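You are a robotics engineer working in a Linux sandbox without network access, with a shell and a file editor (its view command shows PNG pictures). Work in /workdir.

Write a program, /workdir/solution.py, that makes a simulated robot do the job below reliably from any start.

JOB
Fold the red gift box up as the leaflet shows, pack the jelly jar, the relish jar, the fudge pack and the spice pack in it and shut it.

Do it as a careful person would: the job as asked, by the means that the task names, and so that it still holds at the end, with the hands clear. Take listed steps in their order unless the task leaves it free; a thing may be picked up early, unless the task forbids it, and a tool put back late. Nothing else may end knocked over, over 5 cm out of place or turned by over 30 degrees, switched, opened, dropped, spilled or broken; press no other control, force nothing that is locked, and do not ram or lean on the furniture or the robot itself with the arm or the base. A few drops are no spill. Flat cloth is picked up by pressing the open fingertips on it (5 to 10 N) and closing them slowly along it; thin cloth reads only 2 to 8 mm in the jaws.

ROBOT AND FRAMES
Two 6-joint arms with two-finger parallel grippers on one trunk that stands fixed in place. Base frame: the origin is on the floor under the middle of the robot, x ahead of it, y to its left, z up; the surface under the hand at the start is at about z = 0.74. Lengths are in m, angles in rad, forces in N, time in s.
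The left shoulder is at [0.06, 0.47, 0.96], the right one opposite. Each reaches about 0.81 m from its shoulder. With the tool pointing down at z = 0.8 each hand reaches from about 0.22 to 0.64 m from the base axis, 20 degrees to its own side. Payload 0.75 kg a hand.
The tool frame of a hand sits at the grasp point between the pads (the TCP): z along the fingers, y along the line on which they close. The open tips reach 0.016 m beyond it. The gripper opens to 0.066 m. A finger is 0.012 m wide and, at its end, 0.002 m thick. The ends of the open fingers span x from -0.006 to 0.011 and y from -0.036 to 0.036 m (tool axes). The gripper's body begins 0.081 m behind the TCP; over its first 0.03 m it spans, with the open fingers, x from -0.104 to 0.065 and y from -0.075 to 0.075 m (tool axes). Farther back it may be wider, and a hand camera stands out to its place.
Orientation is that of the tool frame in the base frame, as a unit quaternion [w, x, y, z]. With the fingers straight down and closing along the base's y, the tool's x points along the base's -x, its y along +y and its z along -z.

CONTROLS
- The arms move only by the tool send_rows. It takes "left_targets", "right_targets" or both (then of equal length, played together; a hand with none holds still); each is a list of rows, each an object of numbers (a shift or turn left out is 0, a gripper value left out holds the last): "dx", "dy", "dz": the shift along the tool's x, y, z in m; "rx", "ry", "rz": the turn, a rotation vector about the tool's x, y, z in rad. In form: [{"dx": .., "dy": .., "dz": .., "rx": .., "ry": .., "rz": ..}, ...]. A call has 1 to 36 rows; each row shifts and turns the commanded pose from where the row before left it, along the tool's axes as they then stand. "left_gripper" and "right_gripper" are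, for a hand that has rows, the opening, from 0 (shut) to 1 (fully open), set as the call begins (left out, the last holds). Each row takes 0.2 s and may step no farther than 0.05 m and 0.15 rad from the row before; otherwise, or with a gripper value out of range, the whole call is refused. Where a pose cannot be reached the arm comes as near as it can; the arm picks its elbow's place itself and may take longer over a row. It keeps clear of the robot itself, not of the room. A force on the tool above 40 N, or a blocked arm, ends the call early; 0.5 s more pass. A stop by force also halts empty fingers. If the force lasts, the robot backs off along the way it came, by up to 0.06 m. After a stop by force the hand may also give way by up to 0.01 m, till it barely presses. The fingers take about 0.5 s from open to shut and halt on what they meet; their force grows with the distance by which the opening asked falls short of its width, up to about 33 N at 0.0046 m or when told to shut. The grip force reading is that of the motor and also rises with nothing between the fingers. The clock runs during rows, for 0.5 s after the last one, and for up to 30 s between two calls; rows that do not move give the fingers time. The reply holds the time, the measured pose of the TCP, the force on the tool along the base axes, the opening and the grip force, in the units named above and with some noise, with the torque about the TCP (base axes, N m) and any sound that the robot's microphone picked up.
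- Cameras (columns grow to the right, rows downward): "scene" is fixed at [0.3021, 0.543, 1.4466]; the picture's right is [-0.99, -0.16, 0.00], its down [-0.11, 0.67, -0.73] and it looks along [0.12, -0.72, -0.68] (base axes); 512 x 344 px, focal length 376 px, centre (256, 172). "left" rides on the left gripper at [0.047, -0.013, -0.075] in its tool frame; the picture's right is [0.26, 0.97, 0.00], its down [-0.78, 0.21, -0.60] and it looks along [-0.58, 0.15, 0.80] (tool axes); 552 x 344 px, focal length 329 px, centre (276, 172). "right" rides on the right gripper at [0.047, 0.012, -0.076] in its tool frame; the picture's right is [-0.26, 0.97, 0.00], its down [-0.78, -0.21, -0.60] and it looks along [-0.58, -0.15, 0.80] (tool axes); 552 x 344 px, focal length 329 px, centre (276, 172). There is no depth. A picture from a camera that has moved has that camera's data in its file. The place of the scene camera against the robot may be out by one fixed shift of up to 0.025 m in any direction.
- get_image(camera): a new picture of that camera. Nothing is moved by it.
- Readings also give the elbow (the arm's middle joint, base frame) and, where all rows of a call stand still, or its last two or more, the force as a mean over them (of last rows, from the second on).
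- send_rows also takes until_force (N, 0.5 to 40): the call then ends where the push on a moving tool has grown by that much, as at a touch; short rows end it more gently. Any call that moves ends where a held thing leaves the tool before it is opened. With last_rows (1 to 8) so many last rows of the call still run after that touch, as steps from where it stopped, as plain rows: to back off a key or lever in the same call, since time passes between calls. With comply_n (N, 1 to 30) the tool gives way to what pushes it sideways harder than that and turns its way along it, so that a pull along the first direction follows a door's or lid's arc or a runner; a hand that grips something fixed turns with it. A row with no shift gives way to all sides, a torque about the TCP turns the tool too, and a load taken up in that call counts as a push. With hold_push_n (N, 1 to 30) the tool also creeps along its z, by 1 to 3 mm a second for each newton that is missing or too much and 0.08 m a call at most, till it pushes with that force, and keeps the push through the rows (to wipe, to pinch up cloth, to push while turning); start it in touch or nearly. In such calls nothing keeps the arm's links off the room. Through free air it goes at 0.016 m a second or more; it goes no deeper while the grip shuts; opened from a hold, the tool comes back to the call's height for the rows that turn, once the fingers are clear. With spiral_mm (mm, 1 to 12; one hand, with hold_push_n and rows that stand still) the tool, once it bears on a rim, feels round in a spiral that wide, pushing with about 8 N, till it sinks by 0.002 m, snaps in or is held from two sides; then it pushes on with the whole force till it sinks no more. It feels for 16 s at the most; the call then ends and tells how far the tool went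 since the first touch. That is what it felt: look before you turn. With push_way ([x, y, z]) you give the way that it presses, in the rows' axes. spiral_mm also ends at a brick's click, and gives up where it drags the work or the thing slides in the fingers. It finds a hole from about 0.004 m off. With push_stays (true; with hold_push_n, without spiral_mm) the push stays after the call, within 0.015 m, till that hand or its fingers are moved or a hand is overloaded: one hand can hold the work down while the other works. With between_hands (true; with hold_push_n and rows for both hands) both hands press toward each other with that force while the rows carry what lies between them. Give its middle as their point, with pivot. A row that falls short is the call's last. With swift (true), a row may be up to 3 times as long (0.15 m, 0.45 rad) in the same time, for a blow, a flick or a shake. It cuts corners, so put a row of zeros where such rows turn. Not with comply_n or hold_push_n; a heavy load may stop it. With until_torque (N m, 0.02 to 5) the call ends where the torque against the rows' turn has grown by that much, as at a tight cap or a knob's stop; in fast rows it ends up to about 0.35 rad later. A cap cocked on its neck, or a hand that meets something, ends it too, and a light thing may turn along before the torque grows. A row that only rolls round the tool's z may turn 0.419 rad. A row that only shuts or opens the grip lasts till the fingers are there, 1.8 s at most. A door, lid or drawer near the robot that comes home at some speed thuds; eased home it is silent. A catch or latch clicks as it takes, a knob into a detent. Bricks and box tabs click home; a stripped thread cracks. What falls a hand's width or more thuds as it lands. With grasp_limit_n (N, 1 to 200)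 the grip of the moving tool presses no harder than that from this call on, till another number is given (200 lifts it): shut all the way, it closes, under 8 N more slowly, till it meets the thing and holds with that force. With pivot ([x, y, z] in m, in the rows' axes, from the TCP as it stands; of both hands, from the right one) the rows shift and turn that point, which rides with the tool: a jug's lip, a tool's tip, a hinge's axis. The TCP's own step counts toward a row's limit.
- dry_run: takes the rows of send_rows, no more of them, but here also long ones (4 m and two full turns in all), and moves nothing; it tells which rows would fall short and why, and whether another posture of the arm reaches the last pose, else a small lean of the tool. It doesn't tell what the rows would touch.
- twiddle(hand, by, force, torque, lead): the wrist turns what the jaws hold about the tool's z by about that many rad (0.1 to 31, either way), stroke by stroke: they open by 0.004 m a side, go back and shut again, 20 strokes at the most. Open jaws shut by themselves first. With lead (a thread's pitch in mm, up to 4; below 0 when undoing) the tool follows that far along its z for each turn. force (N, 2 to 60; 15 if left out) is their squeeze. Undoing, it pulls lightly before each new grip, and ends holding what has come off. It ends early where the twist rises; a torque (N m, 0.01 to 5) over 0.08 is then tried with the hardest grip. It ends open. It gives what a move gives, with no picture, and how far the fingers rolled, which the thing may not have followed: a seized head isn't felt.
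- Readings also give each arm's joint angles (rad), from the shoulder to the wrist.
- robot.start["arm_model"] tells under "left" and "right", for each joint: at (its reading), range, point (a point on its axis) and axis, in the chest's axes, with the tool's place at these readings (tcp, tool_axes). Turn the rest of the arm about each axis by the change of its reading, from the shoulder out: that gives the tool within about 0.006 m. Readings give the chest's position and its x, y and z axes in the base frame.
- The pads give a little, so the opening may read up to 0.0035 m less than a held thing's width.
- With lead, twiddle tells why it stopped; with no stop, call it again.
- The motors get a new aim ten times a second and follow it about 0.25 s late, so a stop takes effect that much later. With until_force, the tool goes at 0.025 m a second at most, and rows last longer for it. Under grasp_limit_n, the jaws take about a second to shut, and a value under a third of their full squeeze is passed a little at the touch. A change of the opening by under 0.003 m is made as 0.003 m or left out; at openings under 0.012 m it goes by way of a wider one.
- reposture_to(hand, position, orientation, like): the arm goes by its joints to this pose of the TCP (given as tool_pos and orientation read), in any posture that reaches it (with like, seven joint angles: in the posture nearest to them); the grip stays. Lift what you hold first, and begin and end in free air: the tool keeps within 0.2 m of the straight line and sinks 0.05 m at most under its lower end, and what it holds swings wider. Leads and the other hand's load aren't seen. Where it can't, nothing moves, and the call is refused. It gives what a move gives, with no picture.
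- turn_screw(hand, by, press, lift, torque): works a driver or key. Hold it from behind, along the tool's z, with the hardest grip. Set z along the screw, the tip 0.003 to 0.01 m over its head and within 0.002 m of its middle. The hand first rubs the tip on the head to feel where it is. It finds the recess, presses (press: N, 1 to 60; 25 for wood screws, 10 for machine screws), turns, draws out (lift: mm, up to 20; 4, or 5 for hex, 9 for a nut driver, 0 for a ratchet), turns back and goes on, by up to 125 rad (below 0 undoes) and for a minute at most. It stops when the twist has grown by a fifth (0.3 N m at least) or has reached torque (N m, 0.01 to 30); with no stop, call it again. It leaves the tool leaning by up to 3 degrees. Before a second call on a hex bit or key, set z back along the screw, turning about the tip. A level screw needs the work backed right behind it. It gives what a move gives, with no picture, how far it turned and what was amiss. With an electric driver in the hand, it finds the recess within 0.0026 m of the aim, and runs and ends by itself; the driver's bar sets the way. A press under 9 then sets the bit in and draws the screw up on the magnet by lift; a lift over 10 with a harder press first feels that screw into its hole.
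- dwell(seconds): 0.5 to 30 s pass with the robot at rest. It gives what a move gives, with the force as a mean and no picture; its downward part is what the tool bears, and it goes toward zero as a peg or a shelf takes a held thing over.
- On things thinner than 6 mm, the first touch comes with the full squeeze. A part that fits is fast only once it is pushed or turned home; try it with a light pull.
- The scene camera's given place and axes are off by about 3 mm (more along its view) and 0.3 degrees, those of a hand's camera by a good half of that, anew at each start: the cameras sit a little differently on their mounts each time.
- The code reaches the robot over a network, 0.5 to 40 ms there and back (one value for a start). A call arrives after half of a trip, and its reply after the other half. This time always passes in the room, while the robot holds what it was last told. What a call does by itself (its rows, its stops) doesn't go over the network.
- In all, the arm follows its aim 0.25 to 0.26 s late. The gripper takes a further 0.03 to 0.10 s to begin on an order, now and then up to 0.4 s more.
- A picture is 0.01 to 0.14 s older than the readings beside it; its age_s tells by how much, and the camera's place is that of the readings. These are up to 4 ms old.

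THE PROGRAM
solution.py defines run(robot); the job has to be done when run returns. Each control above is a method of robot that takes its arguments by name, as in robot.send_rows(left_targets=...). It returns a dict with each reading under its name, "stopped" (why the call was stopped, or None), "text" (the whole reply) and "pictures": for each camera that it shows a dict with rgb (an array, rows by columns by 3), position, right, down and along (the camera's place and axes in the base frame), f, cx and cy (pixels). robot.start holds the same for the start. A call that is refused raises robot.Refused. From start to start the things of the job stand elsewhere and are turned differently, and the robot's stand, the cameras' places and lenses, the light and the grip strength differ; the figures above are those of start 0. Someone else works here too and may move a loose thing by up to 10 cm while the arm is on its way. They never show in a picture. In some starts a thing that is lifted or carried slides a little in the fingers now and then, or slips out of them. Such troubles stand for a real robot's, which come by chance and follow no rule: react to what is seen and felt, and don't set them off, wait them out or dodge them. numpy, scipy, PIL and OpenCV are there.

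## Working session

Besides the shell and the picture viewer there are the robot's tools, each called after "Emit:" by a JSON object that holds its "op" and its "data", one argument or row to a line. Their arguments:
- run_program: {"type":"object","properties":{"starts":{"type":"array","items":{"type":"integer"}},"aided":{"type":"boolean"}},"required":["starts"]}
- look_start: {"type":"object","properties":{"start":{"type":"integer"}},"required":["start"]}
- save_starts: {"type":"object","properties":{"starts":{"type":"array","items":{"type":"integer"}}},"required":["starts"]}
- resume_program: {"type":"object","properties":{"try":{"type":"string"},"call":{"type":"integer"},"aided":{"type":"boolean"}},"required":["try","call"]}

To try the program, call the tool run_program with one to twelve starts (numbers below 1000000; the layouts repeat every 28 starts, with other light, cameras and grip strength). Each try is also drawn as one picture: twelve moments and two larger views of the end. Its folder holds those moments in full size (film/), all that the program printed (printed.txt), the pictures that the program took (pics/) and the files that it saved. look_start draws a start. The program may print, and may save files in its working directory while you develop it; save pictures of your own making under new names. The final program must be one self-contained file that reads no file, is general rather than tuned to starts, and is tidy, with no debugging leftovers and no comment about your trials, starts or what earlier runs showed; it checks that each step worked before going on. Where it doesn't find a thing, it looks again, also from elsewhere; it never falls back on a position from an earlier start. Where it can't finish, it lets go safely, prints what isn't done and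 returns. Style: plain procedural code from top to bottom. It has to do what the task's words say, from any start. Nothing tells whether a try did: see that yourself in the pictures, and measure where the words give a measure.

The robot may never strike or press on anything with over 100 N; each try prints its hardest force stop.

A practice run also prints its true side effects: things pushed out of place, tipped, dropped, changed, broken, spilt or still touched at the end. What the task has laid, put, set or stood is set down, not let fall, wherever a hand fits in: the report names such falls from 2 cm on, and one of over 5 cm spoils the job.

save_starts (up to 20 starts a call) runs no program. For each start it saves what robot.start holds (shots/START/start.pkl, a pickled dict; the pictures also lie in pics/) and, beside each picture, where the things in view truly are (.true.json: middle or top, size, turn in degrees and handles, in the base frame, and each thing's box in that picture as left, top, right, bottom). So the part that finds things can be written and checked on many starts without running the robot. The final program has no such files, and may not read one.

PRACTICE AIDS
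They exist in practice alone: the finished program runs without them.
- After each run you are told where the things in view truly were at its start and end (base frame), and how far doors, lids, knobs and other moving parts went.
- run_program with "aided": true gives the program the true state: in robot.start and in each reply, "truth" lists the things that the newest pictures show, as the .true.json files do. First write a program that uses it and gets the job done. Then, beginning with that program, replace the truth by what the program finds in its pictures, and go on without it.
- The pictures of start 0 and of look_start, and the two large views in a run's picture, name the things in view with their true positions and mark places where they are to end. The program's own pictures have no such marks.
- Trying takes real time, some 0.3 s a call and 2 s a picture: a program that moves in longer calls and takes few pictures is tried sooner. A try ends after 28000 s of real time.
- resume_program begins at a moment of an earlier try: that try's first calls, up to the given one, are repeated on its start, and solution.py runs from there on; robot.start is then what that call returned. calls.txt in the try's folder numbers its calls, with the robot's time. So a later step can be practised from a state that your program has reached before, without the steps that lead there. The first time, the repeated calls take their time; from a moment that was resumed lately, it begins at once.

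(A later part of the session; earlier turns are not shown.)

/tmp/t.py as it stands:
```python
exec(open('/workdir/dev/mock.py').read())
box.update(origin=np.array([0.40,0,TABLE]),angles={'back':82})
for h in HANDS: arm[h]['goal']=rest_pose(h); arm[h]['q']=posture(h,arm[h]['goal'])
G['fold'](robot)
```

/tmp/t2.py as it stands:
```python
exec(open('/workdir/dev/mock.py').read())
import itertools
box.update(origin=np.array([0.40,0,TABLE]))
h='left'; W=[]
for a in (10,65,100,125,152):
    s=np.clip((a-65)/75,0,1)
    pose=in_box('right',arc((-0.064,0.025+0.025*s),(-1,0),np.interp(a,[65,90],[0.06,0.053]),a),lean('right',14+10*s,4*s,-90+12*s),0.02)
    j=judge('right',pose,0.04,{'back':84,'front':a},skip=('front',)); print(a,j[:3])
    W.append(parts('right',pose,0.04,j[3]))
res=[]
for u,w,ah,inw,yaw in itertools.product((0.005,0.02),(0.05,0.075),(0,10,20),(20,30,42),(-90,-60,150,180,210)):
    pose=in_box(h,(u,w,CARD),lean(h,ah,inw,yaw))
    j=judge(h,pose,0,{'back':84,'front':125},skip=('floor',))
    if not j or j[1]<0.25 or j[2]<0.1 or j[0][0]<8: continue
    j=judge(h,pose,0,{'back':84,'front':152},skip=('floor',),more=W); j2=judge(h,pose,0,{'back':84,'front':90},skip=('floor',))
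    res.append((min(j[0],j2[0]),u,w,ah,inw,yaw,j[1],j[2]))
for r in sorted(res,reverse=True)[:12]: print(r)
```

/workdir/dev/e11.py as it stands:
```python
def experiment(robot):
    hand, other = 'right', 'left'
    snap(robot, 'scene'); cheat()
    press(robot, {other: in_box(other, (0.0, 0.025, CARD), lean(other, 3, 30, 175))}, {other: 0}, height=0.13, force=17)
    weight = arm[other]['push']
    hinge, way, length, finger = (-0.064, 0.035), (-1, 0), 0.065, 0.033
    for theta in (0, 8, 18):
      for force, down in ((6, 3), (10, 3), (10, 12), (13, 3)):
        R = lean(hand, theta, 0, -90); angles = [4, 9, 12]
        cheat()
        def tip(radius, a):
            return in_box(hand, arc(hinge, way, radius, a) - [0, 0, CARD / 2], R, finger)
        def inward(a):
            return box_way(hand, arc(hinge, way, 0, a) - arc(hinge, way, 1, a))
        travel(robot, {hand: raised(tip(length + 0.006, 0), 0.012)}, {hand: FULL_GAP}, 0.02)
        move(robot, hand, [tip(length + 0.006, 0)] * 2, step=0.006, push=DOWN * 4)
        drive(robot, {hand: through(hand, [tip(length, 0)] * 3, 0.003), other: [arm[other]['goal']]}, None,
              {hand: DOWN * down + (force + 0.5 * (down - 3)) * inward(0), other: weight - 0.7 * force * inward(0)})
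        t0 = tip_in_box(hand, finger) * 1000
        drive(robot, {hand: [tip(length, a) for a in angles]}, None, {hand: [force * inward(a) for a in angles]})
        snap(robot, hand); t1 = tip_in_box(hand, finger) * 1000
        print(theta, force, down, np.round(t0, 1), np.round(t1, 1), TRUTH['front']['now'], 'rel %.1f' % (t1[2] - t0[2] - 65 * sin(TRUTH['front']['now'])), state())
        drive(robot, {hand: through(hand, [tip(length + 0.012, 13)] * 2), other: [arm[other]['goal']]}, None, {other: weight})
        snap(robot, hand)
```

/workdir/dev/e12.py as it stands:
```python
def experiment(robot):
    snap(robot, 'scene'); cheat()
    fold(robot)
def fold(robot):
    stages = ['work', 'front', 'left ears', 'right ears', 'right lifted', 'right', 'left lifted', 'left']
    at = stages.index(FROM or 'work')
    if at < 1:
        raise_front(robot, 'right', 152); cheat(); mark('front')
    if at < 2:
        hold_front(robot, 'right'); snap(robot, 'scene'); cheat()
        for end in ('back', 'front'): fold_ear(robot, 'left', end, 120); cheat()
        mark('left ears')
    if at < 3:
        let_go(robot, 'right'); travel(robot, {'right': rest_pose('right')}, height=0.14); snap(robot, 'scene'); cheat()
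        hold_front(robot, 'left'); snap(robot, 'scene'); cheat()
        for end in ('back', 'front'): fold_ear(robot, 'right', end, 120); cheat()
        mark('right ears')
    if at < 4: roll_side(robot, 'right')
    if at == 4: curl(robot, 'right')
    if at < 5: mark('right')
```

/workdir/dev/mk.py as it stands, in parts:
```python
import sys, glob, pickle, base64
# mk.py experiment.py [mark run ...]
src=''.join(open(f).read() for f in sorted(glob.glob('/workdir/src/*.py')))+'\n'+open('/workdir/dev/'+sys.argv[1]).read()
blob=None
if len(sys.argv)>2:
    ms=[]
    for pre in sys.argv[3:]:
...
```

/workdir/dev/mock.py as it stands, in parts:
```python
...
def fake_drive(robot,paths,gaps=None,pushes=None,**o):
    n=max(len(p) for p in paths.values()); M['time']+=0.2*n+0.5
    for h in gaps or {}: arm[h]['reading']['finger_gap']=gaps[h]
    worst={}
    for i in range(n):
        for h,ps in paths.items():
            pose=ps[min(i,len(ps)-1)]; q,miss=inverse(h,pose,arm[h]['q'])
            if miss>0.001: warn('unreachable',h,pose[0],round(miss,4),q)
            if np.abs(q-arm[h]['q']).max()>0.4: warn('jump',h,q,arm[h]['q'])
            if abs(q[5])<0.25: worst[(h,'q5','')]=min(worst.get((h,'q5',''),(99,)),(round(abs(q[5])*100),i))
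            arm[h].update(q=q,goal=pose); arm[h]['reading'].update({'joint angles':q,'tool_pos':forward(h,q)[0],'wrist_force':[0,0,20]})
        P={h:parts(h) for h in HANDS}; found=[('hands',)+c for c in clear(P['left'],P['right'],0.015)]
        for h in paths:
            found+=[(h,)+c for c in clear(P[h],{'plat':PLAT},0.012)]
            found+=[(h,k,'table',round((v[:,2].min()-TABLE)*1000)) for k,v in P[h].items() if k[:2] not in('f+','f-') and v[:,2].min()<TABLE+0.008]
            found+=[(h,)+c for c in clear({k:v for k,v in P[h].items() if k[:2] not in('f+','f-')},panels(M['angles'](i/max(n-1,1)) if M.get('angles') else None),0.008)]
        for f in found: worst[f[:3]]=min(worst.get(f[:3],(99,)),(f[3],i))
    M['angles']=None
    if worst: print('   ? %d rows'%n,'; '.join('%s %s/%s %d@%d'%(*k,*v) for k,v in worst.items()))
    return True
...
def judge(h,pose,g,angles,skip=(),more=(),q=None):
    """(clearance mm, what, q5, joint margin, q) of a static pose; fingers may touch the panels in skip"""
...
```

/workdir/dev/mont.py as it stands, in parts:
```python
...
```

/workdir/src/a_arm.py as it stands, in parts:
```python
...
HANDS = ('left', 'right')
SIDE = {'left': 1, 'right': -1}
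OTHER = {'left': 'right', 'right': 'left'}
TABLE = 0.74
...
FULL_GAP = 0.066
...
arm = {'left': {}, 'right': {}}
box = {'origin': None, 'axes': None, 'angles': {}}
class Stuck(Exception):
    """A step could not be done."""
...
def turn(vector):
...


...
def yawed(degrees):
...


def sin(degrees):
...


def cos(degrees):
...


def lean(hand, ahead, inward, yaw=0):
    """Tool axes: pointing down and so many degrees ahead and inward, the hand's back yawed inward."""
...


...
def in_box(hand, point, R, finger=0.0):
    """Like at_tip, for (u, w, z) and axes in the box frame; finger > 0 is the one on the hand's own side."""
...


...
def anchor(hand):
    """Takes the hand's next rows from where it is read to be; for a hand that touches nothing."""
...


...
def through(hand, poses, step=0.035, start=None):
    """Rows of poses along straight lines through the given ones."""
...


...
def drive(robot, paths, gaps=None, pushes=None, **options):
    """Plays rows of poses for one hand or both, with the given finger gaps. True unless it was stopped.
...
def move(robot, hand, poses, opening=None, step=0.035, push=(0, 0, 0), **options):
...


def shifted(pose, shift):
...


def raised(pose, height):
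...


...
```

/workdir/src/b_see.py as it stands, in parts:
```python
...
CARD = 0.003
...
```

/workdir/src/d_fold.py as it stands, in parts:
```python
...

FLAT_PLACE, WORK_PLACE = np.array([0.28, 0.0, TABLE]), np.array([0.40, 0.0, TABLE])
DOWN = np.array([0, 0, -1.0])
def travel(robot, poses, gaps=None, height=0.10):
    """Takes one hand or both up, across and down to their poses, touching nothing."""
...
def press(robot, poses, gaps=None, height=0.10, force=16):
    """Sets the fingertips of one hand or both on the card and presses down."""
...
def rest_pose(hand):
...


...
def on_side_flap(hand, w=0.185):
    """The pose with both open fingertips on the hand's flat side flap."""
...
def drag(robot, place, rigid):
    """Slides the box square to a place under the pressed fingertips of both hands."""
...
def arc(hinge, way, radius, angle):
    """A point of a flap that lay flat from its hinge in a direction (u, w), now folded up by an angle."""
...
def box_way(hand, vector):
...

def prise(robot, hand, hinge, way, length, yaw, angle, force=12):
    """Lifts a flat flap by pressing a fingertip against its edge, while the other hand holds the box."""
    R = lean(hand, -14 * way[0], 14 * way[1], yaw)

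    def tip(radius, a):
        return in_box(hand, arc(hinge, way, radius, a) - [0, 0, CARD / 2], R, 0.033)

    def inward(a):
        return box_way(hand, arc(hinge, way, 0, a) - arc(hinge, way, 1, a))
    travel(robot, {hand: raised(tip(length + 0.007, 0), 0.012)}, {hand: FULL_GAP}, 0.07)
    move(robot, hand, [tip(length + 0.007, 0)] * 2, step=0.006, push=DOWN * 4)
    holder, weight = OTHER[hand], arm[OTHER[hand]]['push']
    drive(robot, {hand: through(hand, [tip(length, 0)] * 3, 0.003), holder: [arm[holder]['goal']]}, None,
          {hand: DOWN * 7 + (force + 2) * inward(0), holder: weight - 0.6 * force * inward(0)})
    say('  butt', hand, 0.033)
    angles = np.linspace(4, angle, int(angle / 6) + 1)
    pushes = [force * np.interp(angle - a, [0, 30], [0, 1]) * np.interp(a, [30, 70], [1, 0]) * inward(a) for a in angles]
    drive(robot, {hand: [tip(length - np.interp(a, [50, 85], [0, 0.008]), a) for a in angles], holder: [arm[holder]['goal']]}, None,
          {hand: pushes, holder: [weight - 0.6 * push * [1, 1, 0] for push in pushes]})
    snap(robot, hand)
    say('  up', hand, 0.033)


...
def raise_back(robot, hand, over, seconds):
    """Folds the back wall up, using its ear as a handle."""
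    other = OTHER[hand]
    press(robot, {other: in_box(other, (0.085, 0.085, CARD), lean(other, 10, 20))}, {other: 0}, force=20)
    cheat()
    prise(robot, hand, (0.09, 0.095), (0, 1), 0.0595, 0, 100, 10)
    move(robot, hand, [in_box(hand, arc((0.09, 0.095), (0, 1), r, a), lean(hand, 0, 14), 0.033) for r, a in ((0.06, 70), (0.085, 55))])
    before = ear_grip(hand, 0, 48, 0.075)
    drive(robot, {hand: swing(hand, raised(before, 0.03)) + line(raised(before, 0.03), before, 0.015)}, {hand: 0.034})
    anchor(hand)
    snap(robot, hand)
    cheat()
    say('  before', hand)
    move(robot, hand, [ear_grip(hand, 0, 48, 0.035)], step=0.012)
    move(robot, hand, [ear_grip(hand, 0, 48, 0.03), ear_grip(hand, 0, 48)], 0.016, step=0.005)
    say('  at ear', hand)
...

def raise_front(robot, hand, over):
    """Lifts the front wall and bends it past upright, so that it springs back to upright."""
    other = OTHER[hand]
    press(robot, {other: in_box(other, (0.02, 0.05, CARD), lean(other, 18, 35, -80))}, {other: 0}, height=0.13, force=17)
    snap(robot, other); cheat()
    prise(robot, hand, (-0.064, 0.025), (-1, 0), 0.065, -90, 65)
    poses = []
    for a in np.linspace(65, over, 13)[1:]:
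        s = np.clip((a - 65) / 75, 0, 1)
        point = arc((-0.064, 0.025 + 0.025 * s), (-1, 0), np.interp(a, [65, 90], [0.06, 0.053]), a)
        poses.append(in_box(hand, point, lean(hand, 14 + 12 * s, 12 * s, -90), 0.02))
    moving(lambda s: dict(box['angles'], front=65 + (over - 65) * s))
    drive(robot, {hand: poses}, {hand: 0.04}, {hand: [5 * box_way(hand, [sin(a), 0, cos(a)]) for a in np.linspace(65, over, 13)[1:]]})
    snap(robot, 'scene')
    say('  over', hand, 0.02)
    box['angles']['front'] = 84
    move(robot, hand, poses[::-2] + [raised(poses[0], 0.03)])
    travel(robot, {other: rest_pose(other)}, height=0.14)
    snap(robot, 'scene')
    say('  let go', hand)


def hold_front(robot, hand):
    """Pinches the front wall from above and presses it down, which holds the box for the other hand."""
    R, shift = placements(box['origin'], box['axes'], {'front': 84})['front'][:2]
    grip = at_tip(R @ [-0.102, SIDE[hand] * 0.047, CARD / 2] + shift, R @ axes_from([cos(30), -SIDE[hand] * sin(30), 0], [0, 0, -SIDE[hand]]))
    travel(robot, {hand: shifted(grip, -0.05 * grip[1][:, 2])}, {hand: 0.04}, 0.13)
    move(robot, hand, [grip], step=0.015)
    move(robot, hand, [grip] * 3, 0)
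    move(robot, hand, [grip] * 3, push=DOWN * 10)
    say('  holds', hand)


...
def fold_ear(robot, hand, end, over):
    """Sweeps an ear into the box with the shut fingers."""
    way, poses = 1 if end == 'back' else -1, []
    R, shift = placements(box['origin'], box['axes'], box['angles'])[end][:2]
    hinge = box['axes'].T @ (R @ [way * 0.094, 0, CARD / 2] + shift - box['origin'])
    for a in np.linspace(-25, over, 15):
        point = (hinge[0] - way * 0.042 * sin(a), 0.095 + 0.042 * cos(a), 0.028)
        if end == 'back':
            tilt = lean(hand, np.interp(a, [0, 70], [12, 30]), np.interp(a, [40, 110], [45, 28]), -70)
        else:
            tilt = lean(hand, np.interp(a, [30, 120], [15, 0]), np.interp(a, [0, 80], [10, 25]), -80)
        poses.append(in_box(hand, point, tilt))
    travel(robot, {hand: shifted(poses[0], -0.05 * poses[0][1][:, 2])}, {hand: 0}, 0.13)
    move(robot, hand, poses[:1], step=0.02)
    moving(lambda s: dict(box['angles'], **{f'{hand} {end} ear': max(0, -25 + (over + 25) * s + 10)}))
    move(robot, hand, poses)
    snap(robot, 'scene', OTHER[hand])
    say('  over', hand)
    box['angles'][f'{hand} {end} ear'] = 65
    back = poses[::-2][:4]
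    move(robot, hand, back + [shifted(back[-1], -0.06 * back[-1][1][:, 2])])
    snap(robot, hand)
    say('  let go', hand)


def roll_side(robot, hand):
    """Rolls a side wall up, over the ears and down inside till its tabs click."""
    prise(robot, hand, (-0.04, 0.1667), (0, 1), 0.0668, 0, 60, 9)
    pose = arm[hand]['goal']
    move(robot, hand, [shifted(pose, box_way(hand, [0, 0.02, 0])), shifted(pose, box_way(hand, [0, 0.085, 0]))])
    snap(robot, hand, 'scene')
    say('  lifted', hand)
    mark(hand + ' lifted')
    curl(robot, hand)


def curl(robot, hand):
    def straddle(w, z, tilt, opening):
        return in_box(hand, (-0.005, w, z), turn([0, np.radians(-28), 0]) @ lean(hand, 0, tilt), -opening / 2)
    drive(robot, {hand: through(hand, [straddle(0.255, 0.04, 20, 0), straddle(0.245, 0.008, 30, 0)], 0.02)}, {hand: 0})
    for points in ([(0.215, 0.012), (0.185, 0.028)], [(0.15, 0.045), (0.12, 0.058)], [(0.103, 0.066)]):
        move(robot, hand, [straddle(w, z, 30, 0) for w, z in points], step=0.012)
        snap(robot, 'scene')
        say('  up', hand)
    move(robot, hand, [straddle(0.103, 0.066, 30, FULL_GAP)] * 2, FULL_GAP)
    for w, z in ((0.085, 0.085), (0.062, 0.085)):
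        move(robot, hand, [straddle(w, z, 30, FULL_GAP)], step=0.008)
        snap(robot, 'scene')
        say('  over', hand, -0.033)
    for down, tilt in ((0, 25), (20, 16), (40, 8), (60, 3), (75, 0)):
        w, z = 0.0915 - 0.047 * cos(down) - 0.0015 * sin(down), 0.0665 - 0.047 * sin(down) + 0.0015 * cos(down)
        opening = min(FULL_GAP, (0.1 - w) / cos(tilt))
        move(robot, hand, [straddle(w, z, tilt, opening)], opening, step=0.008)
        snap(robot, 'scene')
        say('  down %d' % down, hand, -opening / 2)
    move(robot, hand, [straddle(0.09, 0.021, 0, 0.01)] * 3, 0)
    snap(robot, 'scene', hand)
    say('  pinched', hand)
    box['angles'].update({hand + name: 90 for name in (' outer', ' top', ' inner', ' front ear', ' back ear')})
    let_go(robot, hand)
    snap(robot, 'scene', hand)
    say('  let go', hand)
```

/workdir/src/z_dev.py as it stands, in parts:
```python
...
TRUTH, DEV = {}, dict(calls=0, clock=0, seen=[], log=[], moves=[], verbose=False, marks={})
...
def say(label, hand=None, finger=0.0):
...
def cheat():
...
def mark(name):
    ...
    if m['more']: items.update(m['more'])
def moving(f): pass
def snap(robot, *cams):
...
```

```bash
cd /workdir; python3 - <<'EOF'
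s=open('/tmp/t2.py').read()
s=s[:s.index('res=[]')]+'''res=[]
for u,w,ah,inw,yaw in itertools.product((0.005,0.02),(0.05,0.075),(0,10,20),(15,30,42),(-90,-60,150,180,210)):
    pose=in_box(h,(u,w,CARD+0.0005),lean(h,ah,inw,yaw))
    j=judge(h,pose,0,{'back':84,'front':125},skip=('floor','left outer'))
    if not j or j[1]<0.22 or j[2]<0.1 or j[0][0]<3: continue
    j1=judge(h,pose,0,{'back':84,'front':152},skip=('floor','left outer'),more=W); j2=judge(h,pose,0,{'back':84,'front':90},skip=('floor','left outer'))
    res.append((min(j[0],j1[0],j2[0]),u,w,ah,inw,yaw,float(j[1]),float(j[2])))
for r in sorted(res,reverse=True)[:12]: print(r)
'''
open('/tmp/t2.py','w').write(s)
EOF
python3 /tmp/t2.py | tail -n +6
```

```text
((3, 'f-', 'left front ear'), 0.02, 0.075, 0, 42, 180, 0.61, 0.38)
((2, 'f-', 'front'), 0.02, 0.075, 10, 15, 180, 0.54, 0.5)
((0, 'rail', 'cam'), 0.02, 0.05, 10, 15, 180, 0.59, 0.46)
((0, 'f-', 'left front ear'), 0.02, 0.075, 10, 42, 180, 0.46, 0.51)
((0, 'f+', 'front'), 0.005, 0.075, 0, 15, 180, 0.73, 0.48)
```

```bash
cd /workdir; python3 - <<'EOF'
s=open('dev/mock.py').read()
s=s.replace("            arm[h].update(q=q,goal=pose);","            low,high=np.array(arm[h]['model']['range']).T; mg=np.minimum(q-low,high-q); mg[2]=9\n            if mg.min()<0.15: worst[(h,'lim%d'%mg.argmin(),'')]=min(worst.get((h,'lim%d'%mg.argmin(),''),(99,)),(round(mg.min()*100),i))\n            arm[h].update(q=q,goal=pose);")
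open('dev/mock.py','w').write(s)
s=open('src/d_fold.py').read()
s=s.replace("np.array([0.40, 0.0, TABLE])","np.array([0.41, 0.0, TABLE])")
s=s.replace('''def prise(robot, hand, hinge, way, length, yaw, angle, force=12):
    """Lifts a flat flap by pressing a fingertip against its edge, while the other hand holds the box."""
    R = lean(hand, -14 * way[0], 14 * way[1], yaw)

    def tip(radius, a):
        return in_box(hand, arc(hinge, way, radius, a) - [0, 0, CARD / 2], R, 0.033)
''','''def prise(robot, hand, hinge, way, length, R, finger, angle, force):
    """Lifts a flat flap by pressing a fingertip against its edge, while the other hand holds the box."""
    def tip(radius, a):
        return in_box(hand, arc(hinge, way, radius, a) - [0, 0, CARD / 2], R, finger)
''')
s=s.replace("say('  butt', hand, 0.033)","say('  butt', hand, finger)")
s=s.replace("""    say('  up', hand, 0.033)
""","""    say('  up', hand, finger)
    move(robot, hand, [tip(length + 0.004, angle * 0.65), tip(length + 0.022, angle * 0.45)], step=0.015)
    anchor(hand)
""")
s=s.replace("0.0595, 0, 100, 10)","0.0595, lean(hand, 0, 14), 0.033, 100, 10)")
s=s.replace("    move(robot, hand, [in_box(hand, arc((0.09, 0.095), (0, 1), r, a), lean(hand, 0, 14), 0.033) for r, a in ((0.06, 70), (0.085, 55))])\n","")
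i=s.index('def raise_front('); j=s.index('def hold_front(')
s=s[:i]+'''def raise_front(robot, hand, over):
    """Lifts the front wall and bends it past upright, so that it springs back to upright."""
    other = OTHER[hand]
    press(robot, {other: in_box(other, (-0.005, 0.03, CARD), lean(other, 3, 30, 175))}, {other: 0}, height=0.13, force=17)
    snap(robot, other); cheat()
    prise(robot, hand, (-0.064, 0.03), (-1, 0), 0.065, yawed(-7 * SIDE[hand]) @ lean(hand, 14, 0, -90), 0.033, 55, 12)
    box['angles']['front'] = 26
    snap(robot, hand); cheat(); say('  lifted')
    press(robot, {other: on_side_flap(other)}, {other: FULL_GAP}, height=0.12, force=19)
    poses, angles = [], np.linspace(15, over, 20)
    for a in angles:
        s = np.clip((a - 40) / 100, 0, 1)
        point = arc((-0.064, 0.03 - 0.035 * s), (-1, 0), np.interp(a, [15, 30, 90], [0.075, 0.062, 0.053]), a)
        poses.append(in_box(hand, point, lean(hand, 14 + 10 * s, 0, -83 + 12 * s), 0.022))
    move(robot, hand, poses[:1], 0.044, step=0.012)
    moving(lambda s: dict(box['angles'], front=max(26, 15 + (over - 15) * s)))
    drive(robot, {hand: poses}, None, {hand: [np.interp(a, [30, over], [0, 5]) * box_way(hand, [sin(a), 0, cos(a)]) for a in angles]})
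    snap(robot, 'scene', hand)
    say('  over', hand, 0.022)
    box['angles']['front'] = 84
    move(robot, hand, poses[:6:-2] + [raised(poses[7], 0.04)])
    anchor(hand)
    snap(robot, hand)
    say('  let go', hand)


'''+s[j:]
s=s.replace("""            tilt = lean(hand, np.interp(a, [0, 70], [12, 30]), np.interp(a, [40, 110], [45, 28]), -70)
""","""            tilt = lean(hand, 5, 47, 185)
""").replace("lean(hand, np.interp(a, [30, 120], [15, 0]), np.interp(a, [0, 80], [10, 25]), -80)","lean(hand, 0, 25, 185)")
s=s.replace("""    prise(robot, hand, (-0.04, 0.1667), (0, 1), 0.0668, 0, 60, 9)
    pose = arm[hand]['goal']
    move(robot, hand, [shifted(pose, box_way(hand, [0, 0.02, 0])), shifted(pose, box_way(hand, [0, 0.085, 0]))])
""","""    prise(robot, hand, (-0.04, 0.1667), (0, 1), 0.0668, lean(hand, 0, 14, 180), -0.033, 60, 9)
""")
s=s.replace("turn([0, np.radians(-28), 0]) @ lean(hand, 0, tilt), -opening / 2)","lean(hand, 0, tilt, 180), opening / 2)").replace("(-0.005, w, z)","(-0.012, w, z)")
s=s.replace("say('  over', hand, -0.033)","say('  over', hand, 0.033)").replace("hand, -opening / 2)","hand, opening / 2)")
s=s.replace("[straddle(0.255, 0.04, 20, 0), straddle(0.245, 0.008, 30, 0)], 0.02)}, {hand: 0})","[straddle(0.27, 0.06, 20, FULL_GAP)], 0.02)})\n    move(robot, hand, [straddle(0.26, 0.03, 25, 0), straddle(0.245, 0.008, 30, 0)], 0, 0.015)")
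open('src/d_fold.py','w').write(s)
s=open('dev/e12.py').read()
s=s.replace("        hold_front(robot, 'right'); snap","        hold_front(robot, 'right'); travel(robot, {'left': rest_pose('left')}); snap")
open('dev/e12.py','w').write(s)
EOF
python3 dev/mk.py e12.py; python3 /tmp/t.py
```

```text
   ? 4 rows right rail/plat 11@2
   ? 5 rows hands rail/rail 11@2
16s   butt
   ? 10 rows hands rail/rail 9@1; hands rail/f+ 8@7
18s   up
   ? 4 rows hands rail/f+ 8@0
19s   lifted
   ? 2 rows right rail/plat 5@1
   ? 20 rows right rail/plat 5@0
31s   over
33s   let go
33s front
39s   holds
   ? 3 rows left rail/left wing 3@2
   ? 15 rows left rail/left wing 3@0; left cam/left wing 4@14
55s   over
   ? 6 rows left cam/left wing 4@0
56s   let go
   ? unreachable left [0.3113 0.1613 0.8277] 0.0092 [ 0.7282  0.2715  0.      2.1445  0.6786  0.5255 -3.0243]
   ? 57 rows left lim6/ 3@55
   ? 3 rows left lim6/ 3@0
   ? 15 rows left lim6/ 3@0
73s   over
   ? 6 rows left lim6/ 3@2
75s   let go
75s left ears
   ? 44 rows left lim6/ 11@0
95s   holds
   ? 3 rows right rail/right wing 3@2
   ? 15 rows right rail/right wing 3@0; right cam/right wing 4@14
107s   over
   ? 6 rows right cam/right wing 4@0
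109s   let go
   ? unreachable right [ 0.3113 -0.1613  0.8277] 0.0091 [ 0.7284  0.2716  0.      2.1443  0.6784  0.5254 -3.0243]
   ? 57 rows right lim6/ 3@55
   ? 3 rows right lim6/ 3@0
   ? 15 rows right lim6/ 3@0
126s   over
   ? 6 rows right lim6/ 3@2
127s   let go
127s right ears
   ? 6 rows right lim6/ 3@0
132s   butt
135s   up
136s   lifted
136s right lifted
   ? 5 rows right lim6/ 3@1
   ? 5 rows right lim6/ 3@0
   ? 6 rows right lim6/ 3@0
141s   up
   ? 7 rows right lim6/ 3@0
142s   up
```

```bash
cd /workdir; python3 - <<'EOF'
s=open('src/d_fold.py').read()
s=s.replace("np.array([0.41, 0.0, TABLE])","np.array([0.42, 0.0, TABLE])")
s=s.replace("(-0.005, 0.03, CARD), lean(other, 3, 30, 175)","(-0.005, 0.035, CARD), lean(other, 3, 34, 160)")
s=s.replace("lean(hand, 5, 47, 185)","lean(hand, 5, 52, 190)").replace("lean(hand, 0, 25, 185)","lean(hand, 0, 22, -80)")
s=s.replace("point = (hinge[0] - way * 0.042 * sin(a), 0.095 + 0.042 * cos(a), 0.028)","point = (hinge[0] - way * 0.045 * sin(a), 0.095 + 0.045 * cos(a), 0.03)")
s=s.replace("lean(hand, 0, 14, 180), -0.033, 60, 9)","lean(hand, 0, 14), 0.033, 60, 9)")
s=s.replace("lean(hand, 0, tilt, 180), opening / 2)","turn([0, np.radians(-12), 0]) @ lean(hand, 0, tilt), -opening / 2)").replace("(-0.012, w, z)","(-0.022, w, z)")
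s=s.replace("say('  over', hand, 0.033)","say('  over', hand, -0.033)").replace("hand, opening / 2)","hand, -opening / 2)")
s=s.replace(", 30, 0)",", 25, 0)").replace(", 30, FULL_GAP)",", 25, FULL_GAP)")
open('src/d_fold.py','w').write(s)
EOF
sed -i 's/0.40,0,TABLE/0.42,0,TABLE/' /tmp/t.py; python3 dev/mk.py e12.py; python3 /tmp/t.py
```

```text
   ? 23 rows hands block/cam 6@20
   ? 4 rows hands block/cam 9@0
   ? 5 rows hands block/cam 6@2
15s   butt
   ? 10 rows hands block/cam 6@0
17s   up
   ? 4 rows hands block/cam 9@2
19s   lifted
30s   over
32s   let go
32s front
38s   holds
   ? 15 rows left cam/left wing 1@14
53s   over
   ? 6 rows left cam/left wing 1@0
55s   let go
64s   over
66s   let go
66s left ears
78s   holds
   ? 15 rows right cam/right wing 1@14
91s   over
   ? 6 rows right cam/right wing 1@0
92s   let go
101s   over
103s   let go
103s right ears
109s   butt
112s   up
113s   lifted
113s right lifted
118s   up
120s   up
121s   up
123s   over
124s   over
125s   down 0
126s   down 20
127s   down 40
128s   down 60
129s   down 75
130s   pinched
132s   let go
132s right
```

```bash
cd /workdir; python3 - <<'EOF'
s=open('src/d_fold.py').read()
s=s.replace("lean(other, 3, 34, 160)","lean(other, 3, 33, 172)")
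s=s.replace("lean(hand, 5, 52, 190)","lean(hand, np.interp(a, [40, 110], [5, 17]), 52, 190)")
open('src/d_fold.py','w').write(s)
s=open('dev/e12.py').read()
s=s.replace("        raise_front(","        press(robot, {h: on_side_flap(h) for h in HANDS}, dict.fromkeys(HANDS, FULL_GAP), force=14); cheat(); drag(robot, WORK_PLACE, True); snap(robot, 'scene'); cheat()\n        raise_front(")
open('dev/e12.py','w').write(s)
EOF
python3 dev/mk.py e12.py; python3 /tmp/t.py | grep -A1 '?'; python3 dev/mk.py e12.py work 018
```

```text
   ? 22 rows left lim6/ 14@20
   ? 6 rows left lim6/ 11@2
   ? 5 rows left lim6/ 11@0
23s   butt
   ? 10 rows left lim6/ 11@0
26s   up
--
   ? 15 rows left cam/left wing 8@14
62s   over
   ? 6 rows left cam/left wing 8@0
64s   let go
--
   ? 15 rows right cam/right wing 8@14
99s   over
   ? 6 rows right cam/right wing 8@0
101s   let go
resume 018_start26 51
resume 018_start3 51
```

Emit:
{"op": "resume_program", "data": {
  "try": "018_start3",
  "call": 51,
  "aided": true
}}

```text
start 3: the program ran to its end; ended at 255 s after 106 calls; force stops 0; side effects: none; picture: runs/022_start3/film.png
truly, at the start (base frame, m): red gift box middle [0.305, -0.045, 0.741], turned -96.0 degrees; jelly jar middle [0.422, 0.243, 0.76], turned 3.0 degrees; red gift box inside top [0.309, -0.046, 0.743], turned -96.0 degrees; relish jar middle [0.455, -0.271, 0.76], turned 12.0 degrees; fudge pack middle [0.574, 0.194, 0.75], turned 5.0 degrees; spice pack middle [0.546, -0.253, 0.75], turned -39.0 degrees; red gift box right outer wall middle [0.291, -0.176, 0.741], turned to 0.0 degrees (shut 90.0, open 0.0); red gift box right back ear middle [0.386, -0.179, 0.741], turned to 0.0 degrees (shut 90.0, open 0.0); red gift box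 right wall top middle [0.287, -0.211, 0.741], turned to 0.0 degrees (shut 90.0, open 0.0); red gift box back wall middle [0.401, -0.056, 0.741], turned to -0.0 degrees (shut 90.0, open 0.0); red gift box right inner wall middle [0.283, -0.246, 0.741], turned to 0.0 degrees (shut 90.0, open 0.0); red gift box left wall top middle [0.323, 0.121, 0.741], turned to 0.0 degrees (shut 90.0, open 0.0); red gift box left inner wall middle [0.327, 0.156, 0.741], turned to 0.0 degrees (shut 90.0, open 0.0); red gift box left outer wall middle [0.319, 0.085, 0.741], turned to 0.0 degrees (shut 90.0, open 0.0); red gift box right front ear middle [0.197, -0.158, 0.741], turned to -0.0 degrees (shut 90.0, open 0.0); red gift box front wall middle [0.209, -0.035, 0.741], turned to 0.0 degrees (shut 90.0, open 0.0)
truly, at the end (base frame, m): red gift box middle [0.358, 0.064, 0.741], turned -86.0 degrees; red gift box inside top [0.362, 0.064, 0.743], turned -86.0 degrees; relish jar middle [0.456, -0.281, 0.76], turned 18.0 degrees; fudge pack middle [0.574, 0.194, 0.75], turned 5.0 degrees; spice pack middle [0.543, -0.255, 0.75], turned -38.0 degrees; red gift box front wall middle [0.262, 0.058, 0.744], turned to 3.8 degrees (shut 90.0, open 0.0); red gift box right outer wall middle [0.366, -0.067, 0.742], turned to 0.4 degrees (shut 90.0, open 0.0); red gift box right front ear middle [0.27, -0.066, 0.744], turned to 0.5 degrees (shut 90.0, open 0.0); red gift box right wall top middle [0.368, -0.103, 0.742], turned to -0.1 degrees (shut 90.0, open 0.0); red gift box right back ear middle [0.439, -0.055, 0.771], turned to 1.4 degrees (shut 90.0, open 0.0); red gift box right inner wall middle [0.37, -0.138, 0.742], turned to 0.0 degrees (shut 90.0, open 0.0); red gift box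 back wall middle [0.432, 0.068, 0.772], turned to 70.7 degrees (shut 90.0, open 0.0); red gift box right lid wing middle [0.471, -0.041, 0.863], turned to 0.9 degrees (shut 90.0, open 0.0); red gift box left front ear middle [0.255, 0.181, 0.744], turned to 0.8 degrees (shut 90.0, open 0.0); red gift box left outer wall middle [0.349, 0.194, 0.742], turned to 0.0 degrees (shut 90.0, open 0.0); red gift box lid middle [0.464, 0.07, 0.862], turned to -0.3 degrees (shut 90.0, open 0.0)
truly, parts that move: red gift box right outer wall turns from 90 (shut) to 0 (open) degrees: 0 at the start, 0 to 0.4 on the way, 0.4 at the end; red gift box right back ear turns from 90 (shut) to 0 (open) degrees: 0 at the start, -1.3 to 1.5 on the way, 1.4 at the end; red gift box right wall top turns from 90 (shut) to 0 (open) degrees: 0 at the start, -0.4 to 0 on the way, -0.1 at the end; red gift box back wall turns from 90 (shut) to 0 (open) degrees: -0 at the start, -0 to 74.5 on the way, 70.7 at the end; red gift box right inner wall turns from 90 (shut) to 0 (open) degrees: 0 at the start, 0 to 0.4 on the way, 0 at the end; red gift box left wall top turns from 90 (shut) to 0 (open) degrees: 0 at the start, -0.6 to 0 on the way, -0.5 at the end; red gift box left inner wall turns from 90 (shut) to 0 (open) degrees: 0 at the start, 0 to 0.7 on the way, 0.5 at the end; red gift box left outer wall turns from 90 (shut) to 0 (open) degrees: 0 at the start, 0 to 0.6 on the way, 0 at the end
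 [ 33.6 165.4  68.4] g0.0 [ 8. -4. -9.] front=4 back=72 lbe=6 | 402 -32 741 y15 t0
94 183s   over [-53.8  73.1  29. ] g0.0 [-6. 10.  3.] front=4 back=72 lbe=6 | 402 -32 741 y15 t0
96 185s   let go [-53.7 140.4  85.1] g0.0 [ 7. -9. -6.] front=4 back=72 lbe=6 | 402 -32 741 y15 t0
96 185s == left ears front=4 back=72 lbe=6 | 402 -32 741 y15 t0
104 198s   holds [-70.9  57.5  25. ] g0.0 [ 0. -0.  3.] front=4 back=72 lbe=6 | 402 -32 741 y15 t0
110 210s   over [34.5 72.5 28.8] g0.0 [-9. -6.  6.] front=4 back=72 lbe=6 | 356 45 741 y6 t0
112 212s   let go [ 30.3 166.5  63.4] g0.0 [11.  4. -8.] front=4 back=72 lbe=6? | 356 45 741 y6 t0
117 221s   over [-55.6  72.7  30.5] g0.0 [ -6. -10.   3.] front=4 back=72 lbe=6? | 356 45 741 y6 t0
119 223s   let go [-53.9 142.5  86.9] g0.0 [ 6.  9. -6.] front=4 back=72 lbe=6 | 356 45 741 y6 t0
119 223s == right ears front=4 back=72 lbe=6 | 356 45 741 y6 t0
122 230s   butt [-43.2 225.    0.2] g66.1 [ -4. -12.  11.] front=4 back=71 lbe=6 | 357 56 742 y5 t0
124 233s   up [-40.2 199.6  55.9] g65.9 [-7. -8.  2.] front=4 back=71 lbe=6 | 358 64 741 y4 t0
127 234s   lifted [-41.3 212.6  47.6] g65.9 [ 9.  8. -5.] front=4 back=71 lbe=6? | 358 64 741 y4 t0
127 234s == right lifted front=4 back=71 lbe=6? | 358 64 741 y4 t0
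131 239s   up [-22.3 185.3  26.8] g0.0 [-1.  1. -8.] front=4 back=71 lbe=6? | 358 64 741 y4 t0
133 241s   up [-21.7 120.4  57. ] g0.0 [-6. -8.  2.] front=4 back=71 lbe=6? | 358 64 741 y4 t0
135 242s   up [-21.2 104.4  65.6] g0.0 [-6. -8.  3.] front=4 back=71 lbe=6 | 358 64 741 y4 t0
138 244s   over [-21.9  86.8  83. ] g65.5 [ 1.  1. -9.] front=4 back=71 lbe=6 | 358 64 741 y4 t0
140 245s   over [-21.2  63.7  83.9] g65.5 [-7. -8.  2.] front=4 back=71 lbe=6 | 358 64 741 y4 t0
142 247s   down 0 [-21.3  46.9  66.3] g61.6 [-5. -8.  4.] front=4 back=71 lbe=6 | 358 64 741 y4 t0
144 248s   down 20 [-21.4  49.   51.3] g55.6 [-6. -8.  2.] front=4 back=71 lbe=6 | 358 64 741 y4 t0
146 249s   down 40 [-13.7  58.1  42.6] g45.5 [ -4. -12.   7.] front=4 back=71 lbe=6 | 358 64 741 y4 t0
148 250s   down 60 [-11.2  67.   37.1] g33.7 [ -4. -12.  13.] front=4 back=71 lbe=6 | 358 64 741 y4 t0
150 251s   down 75 [-11.   75.5  35.8] g22.7 [ -5. -11.  15.] front=4 back=71 lbe=6 | 358 64 741 y4 t0
153 252s   pinched [-15.6  87.8  36. ] g0.0 [4. 9. 8.] front=4 back=71 lbe=6 | 358 64 741 y4 t0
157 255s   let go [-33.8  96.7  75.5] g40.0 [ 6. 10. -6.] front=4 back=71 lbe=6? | 358 64 741 y4 t0
157 255s == right front=4 back=71 lbe=6? | 358 64 741 y4 t0
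```

```bash
cd /workdir; head -12 runs/022_start3/printed.txt; python3 dev/mont.py 022_start3 3 0.8 "1:7"
```

```text
55 114s     dragged [ 21.6 186.9   3.5] g65.5 [-16.   5.  22.] back=77? lbe=6 | 420 1 742 y1 t0
55 114s     dragged [ 19.3 182.6   4.3] g65.2 [-15.  -6.  20.] back=77? lbe=6 | 420 1 742 y1 t0
63 132s   butt [-127.9   31.4   -1. ] g66.1 [-18.  -8.  11.] back=74 lbe=6 | 422 1 741 y1 t0
65 134s   up [-103.2   30.4   48.4] g66.1 [-3. -4. -4.] front=4 back=73 lbe=6 | 428 0 741 y5 t0
67 136s   lifted front=4 back=73 lbe=6 | 428 0 741 y5 t0
73 148s   over [-10.4   1.7  23.2] g43.9 [ -8. -13.   4.] front=4 back=72 lbe=5 | 422 18 742 y5 t0
75 150s   let go [-65.5  16.   97.6] g43.9 [ 3.  4. -7.] front=4 back=72 lbe=5 | 422 18 742 y5 t0
75 150s == front front=4 back=72 lbe=5 | 422 18 742 y5 t0
79 157s   holds [-74.4  51.9  28.2] g0.0 [1. 2. 4.] front=4 back=72? lbe=5 | 422 18 742 y5 t0
87 173s   over [36.1 74.5 29.6] g0.0 [-7.  7.  7.] front=4 back=72 lbe=42 | 408 -31 742 y13 t0
89 175s   let go [ 33.6 165.4  68.4] g0.0 [ 8. -4. -9.] front=4 back=72 lbe=6 | 402 -32 741 y15 t0
94 183s   over [-53.8  73.1  29. ] g0.0 [-6. 10.  3.] front=4 back=72 lbe=6 | 402 -32 741 y15 t0
/workdir/runs/022_start3 6
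```

View /workdir/v/a.png

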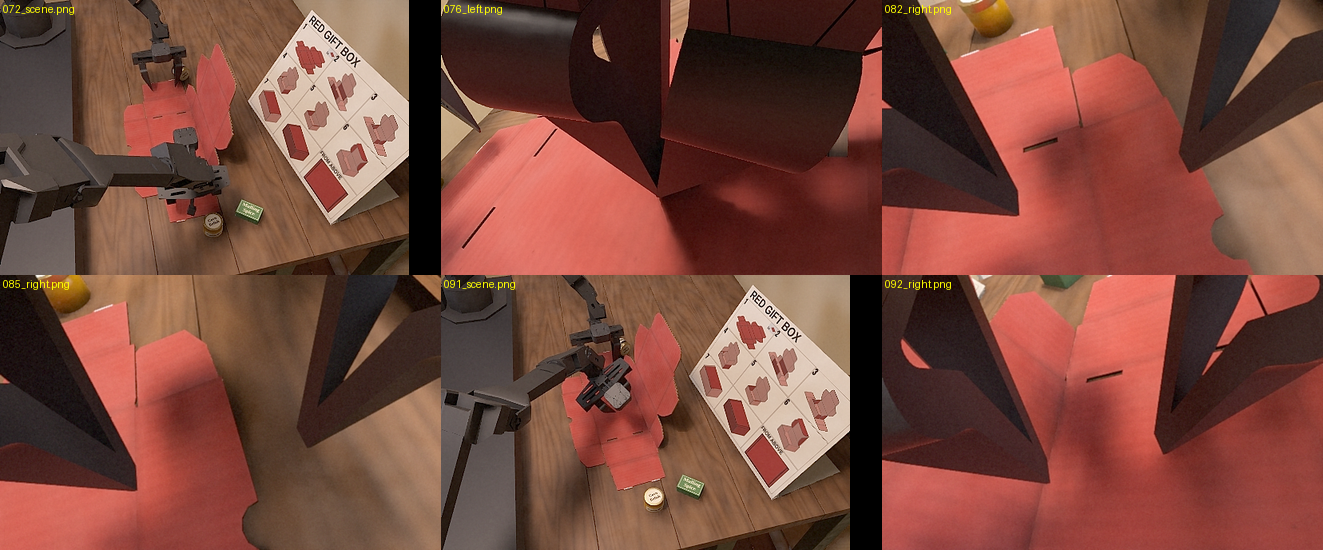

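```bash
cd /workdir; python3 - <<'EOF'
s=open('src/d_fold.py').read()
s=s.replace("""    press(robot, {other: in_box(other, (-0.005, 0.035, CARD), lean(other, 3, 33, 172))}, {other: 0}, height=0.13, force=17)
    snap(robot, other); cheat()
    prise(robot, hand, (-0.064, 0.03), (-1, 0), 0.065, yawed(-7 * SIDE[hand]) @ lean(hand, 14, 0, -90), 0.033, 55, 12)
    box['angles']['front'] = 26
    snap(robot, hand); cheat(); say('  lifted')
""","""    press(robot, {other: in_box(other, (-0.005, 0.025, CARD), lean(other, 5, 40, 200))}, {other: 0}, height=0.13, force=20)
    snap(robot, other); cheat()
    R = yawed(-5 * SIDE[hand]) @ lean(hand, 14, 0, -90)
    for _ in range(3):
        prise(robot, hand, (-0.064, 0.02), (-1, 0), 0.065, R, 0.033, 32, 11)
        snap(robot, hand); cheat(); say('  lifted')
        prise(robot, hand, (-0.064, 0.03), (-1, 0), 0.065, R, 0.033, 55, 9)
        box['angles']['front'] = 26
        snap(robot, hand); cheat(); say('  lifted')
        if box['angles']['front'] > 15:
            break
    need('front', 15)
""")
s=s.replace("    pushes = [force * np.interp(angle - a, [0, 30], [0, 1]) * np.interp(a, [30, 70], [1, 0]) * inward(a) for a in angles]\n","    pushes = [force * np.interp(a, [30, 70], [1, 0]) * inward(a) for a in angles]\n")
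s=s.replace("weight - 0.6 * force","weight - 0.7 * force").replace("weight - 0.6 * push","weight - 0.7 * push")
s=s.replace("{hand: FULL_GAP}, 0.07)\n    move(robot, hand, [tip(length + 0.007, 0)] * 2","{hand: FULL_GAP}, 0.07 if np.linalg.norm(arm[hand]['goal'][0] - tip(length, 0)[0]) > 0.07 else 0)\n    move(robot, hand, [tip(length + 0.007, 0)] * 2")
s=s.replace("""    snap(robot, hand)
    say('  up', hand, finger)
    move(robot, hand, [tip(length + 0.004, angle * 0.65), tip(length + 0.022, angle * 0.45)], step=0.015)
""","""    snap(robot, hand)
    say('  up', hand, finger)
    drive(robot, {hand: through(hand, [tip(length + 0.004, angle * 0.65), tip(length + 0.022, angle * 0.45)], 0.012), holder: [arm[holder]['goal']]}, None, {holder: weight})
""")
s=s.replace("""    snap(robot, hand)
    say('  let go', hand)


def hold_front""","""    snap(robot, hand)
    say('  let go', hand); need('front', 65)


def hold_front""")
s=s.replace("""    snap(robot, hand)
    say('  let go', hand)


def roll_side""","""    snap(robot, hand, 'scene')
    say('  let go', hand); need(f'{hand} {end} ear', 45)


def roll_side""")
s=s.replace("    say('  lifted', hand)\n    mark(","    say('  lifted', hand); need(hand + ' inner', 4)\n    mark(")
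open('src/d_fold.py','w').write(s)
s=open('src/z_dev.py').read()
s=s.replace("def moving(f)","def need(name, least):\n    if name in DEV['seen'] and TRUTH[name]['now'] < least: raise Stuck('%s at %.0f' % (name, TRUTH[name]['now']))\ndef moving(f)")
open('src/z_dev.py','w').write(s)
EOF
python3 dev/mk.py e12.py; python3 /tmp/t.py | grep -A1 '?' | head -30; python3 dev/mk.py e12.py work 018
```

```text
   ? 5 rows hands rail/rail 14@2
28s   butt
   ? 6 rows hands rail/rail 14@0
29s   up
--
   ? 15 rows left cam/left wing 8@14
79s   over
   ? 6 rows left cam/left wing 8@0
80s   let go
--
   ? 15 rows right cam/right wing 8@14
116s   over
   ? 6 rows right cam/right wing 8@0
118s   let go
resume 018_start26 51
resume 018_start3 51
```

Emit:
{"op": "resume_program", "data": {
  "try": "018_start3",
  "call": 51,
  "aided": true
}}

```text
start 3: the program ran to its end; ended at 168 s after 33 calls; force stops 0; side effects: gift box left inner is still touched; picture: runs/023_start3/film.png
truly, at the start (base frame, m): red gift box middle [0.305, -0.045, 0.741], turned -96.0 degrees; jelly jar middle [0.422, 0.243, 0.76], turned 3.0 degrees; red gift box inside top [0.309, -0.046, 0.743], turned -96.0 degrees; relish jar middle [0.455, -0.271, 0.76], turned 12.0 degrees; fudge pack middle [0.574, 0.194, 0.75], turned 5.0 degrees; spice pack middle [0.546, -0.253, 0.75], turned -39.0 degrees; red gift box right outer wall middle [0.291, -0.176, 0.741], turned to 0.0 degrees (shut 90.0, open 0.0); red gift box right back ear middle [0.386, -0.179, 0.741], turned to 0.0 degrees (shut 90.0, open 0.0); red gift box right wall top middle [0.287, -0.211, 0.741], turned to 0.0 degrees (shut 90.0, open 0.0); red gift box back wall middle [0.401, -0.056, 0.741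], turned to -0.0 degrees (shut 90.0, open 0.0); red gift box right inner wall middle [0.283, -0.246, 0.741], turned to 0.0 degrees (shut 90.0, open 0.0); red gift box left wall top middle [0.323, 0.121, 0.741], turned to 0.0 degrees (shut 90.0, open 0.0); red gift box left inner wall middle [0.327, 0.156, 0.741], turned to 0.0 degrees (shut 90.0, open 0.0); red gift box left outer wall middle [0.319, 0.085, 0.741], turned to 0.0 degrees (shut 90.0, open 0.0); red gift box right front ear middle [0.197, -0.158, 0.741], turned to -0.0 degrees (shut 90.0, open 0.0); red gift box front wall middle [0.209, -0.035, 0.741], turned to 0.0 degrees (shut 90.0, open 0.0)
truly, at the end (base frame, m): red gift box middle [0.427, 0.013, 0.742], turned -88.0 degrees; jelly jar middle [0.508, 0.262, 0.762], turned -151.0 degrees; red gift box inside top [0.431, 0.013, 0.743], turned -88.0 degrees; relish jar middle [0.455, -0.271, 0.76], turned 12.0 degrees; spice pack middle [0.546, -0.253, 0.75], turned -39.0 degrees; red gift box left wall top middle [0.421, 0.18, 0.741], turned to -0.6 degrees (shut 90.0, open 0.0); red gift box left inner wall middle [0.42, 0.215, 0.741], turned to 0.7 degrees (shut 90.0, open 0.0); red gift box left outer wall middle [0.422, 0.144, 0.741], turned to -0.0 degrees (shut 90.0, open 0.0); red gift box left back ear middle [0.493, 0.139, 0.772], turned to 5.5 degrees (shut 90.0, open 0.0); red gift box front wall middle [0.332, 0.01, 0.752], turned to 18.8 degrees (shut 90.0, open 0.0); red gift box right front ear middle [0.337, -0.113, 0.752], turned to 0.5 degrees (shut 90.0, open 0.0); red gift box left lid wing middle [0.526, 0.128, 0.864], turned to 0.2 degrees (shut 90.0, open 0.0); red gift box right outer wall middle [0.431, -0.118, 0.742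], turned to 0.1 degrees (shut 90.0, open 0.0); red gift box back wall middle [0.5, 0.015, 0.773], turned to 72.4 degrees (shut 90.0, open 0.0); red gift box lid middle [0.529, 0.016, 0.863], turned to -0.1 degrees (shut 90.0, open 0.0); red gift box right wall top middle [0.432, -0.154, 0.742], turned to -0.3 degrees (shut 90.0, open 0.0)
truly, parts that move: red gift box right outer wall turns from 90 (shut) to 0 (open) degrees: 0 at the start, 0 to 0.2 on the way, 0.1 at the end; red gift box right back ear turns from 90 (shut) to 0 (open) degrees: 0 at the start, -1.3 to 0 on the way, -1.2 at the end; red gift box right wall top turns from 90 (shut) to 0 (open) degrees: 0 at the start, -0.4 to 0 on the way, -0.3 at the end; red gift box back wall turns from 90 (shut) to 0 (open) degrees: -0 at the start, -0 to 74.5 on the way, 72.4 at the end; red gift box right inner wall turns from 90 (shut) to 0 (open) degrees: 0 at the start, 0 to 0.4 on the way, 0.3 at the end; red gift box left wall top turns from 90 (shut) to 0 (open) degrees: 0 at the start, -0.6 to 0 on the way, -0.6 at the end; red gift box left inner wall turns from 90 (shut) to 0 (open) degrees: 0 at the start, 0 to 0.7 on the way, 0.7 at the end; red gift box left outer wall turns from 90 (shut) to 0 (open) degrees: 0 at the start, 0 to 0.7 on the way, -0 at the end
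55 114s     dragged [ 21.6 186.9   3.5] g65.5 [-16.   5.  22.] back=77? lbe=6 | 420 1 742 y1 t0
55 114s     dragged [ 19.3 182.6   4.3] g65.2 [-15.  -6.  20.] back=77? lbe=6 | 420 1 742 y1 t0
64 137s   butt [-127.7   21.8   -1.2] g66.1 [-21. -15.  12.] back=74 lbe=6 | 422 1 741 y1 t0
66 139s   up [-121.2   24.3   24. ] g66.1 [ -7.   3. -11.] front=24 back=74 lbe=6 | 423 0 741 y2 t0
68 141s   lifted front=6 back=74 lbe=6 | 423 0 741 y2 t0
71 145s   butt [-125.9   35.5   -1.1] g66.1 [-18. -18.  10.] front=6 back=74 lbe=6 | 423 0 741 y2 t0
73 147s   up [-108.4   33.7   42.8] g66.1 [-7. -9. -4.] front=46 back=74 lbe=6 | 423 0 741 y2 t0
75 149s   lifted front=19 back=74 lbe=6 | 423 0 741 y2 t0
82 166s   over [-10.1   2.9  23. ] g43.9 [ -8. -13.   3.] front=19 back=72 lbe=6 | 427 13 742 y2 t0
84 168s   let go [-67.7  15.2  98.2] g43.9 [ 0.  2. -6.] front=19 back=72 lbe=6 | 427 13 742 y2 t0
STUCK front at 19
```

```bash
cd /workdir; head -32 runs/023_start3/printed.txt
```

```text
55 114s     dragged [ 21.6 186.9   3.5] g65.5 [-16.   5.  22.] back=77? lbe=6 | 420 1 742 y1 t0
55 114s     dragged [ 19.3 182.6   4.3] g65.2 [-15.  -6.  20.] back=77? lbe=6 | 420 1 742 y1 t0
64 137s   butt [-127.7   21.8   -1.2] g66.1 [-21. -15.  12.] back=74 lbe=6 | 422 1 741 y1 t0
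66 139s   up [-121.2   24.3   24. ] g66.1 [ -7.   3. -11.] front=24 back=74 lbe=6 | 423 0 741 y2 t0
68 141s   lifted front=6 back=74 lbe=6 | 423 0 741 y2 t0
71 145s   butt [-125.9   35.5   -1.1] g66.1 [-18. -18.  10.] front=6 back=74 lbe=6 | 423 0 741 y2 t0
73 147s   up [-108.4   33.7   42.8] g66.1 [-7. -9. -4.] front=46 back=74 lbe=6 | 423 0 741 y2 t0
75 149s   lifted front=19 back=74 lbe=6 | 423 0 741 y2 t0
82 166s   over [-10.1   2.9  23. ] g43.9 [ -8. -13.   3.] front=19 back=72 lbe=6 | 427 13 742 y2 t0
84 168s   let go [-67.7  15.2  98.2] g43.9 [ 0.  2. -6.] front=19 back=72 lbe=6 | 427 13 742 y2 t0
STUCK front at 19
```

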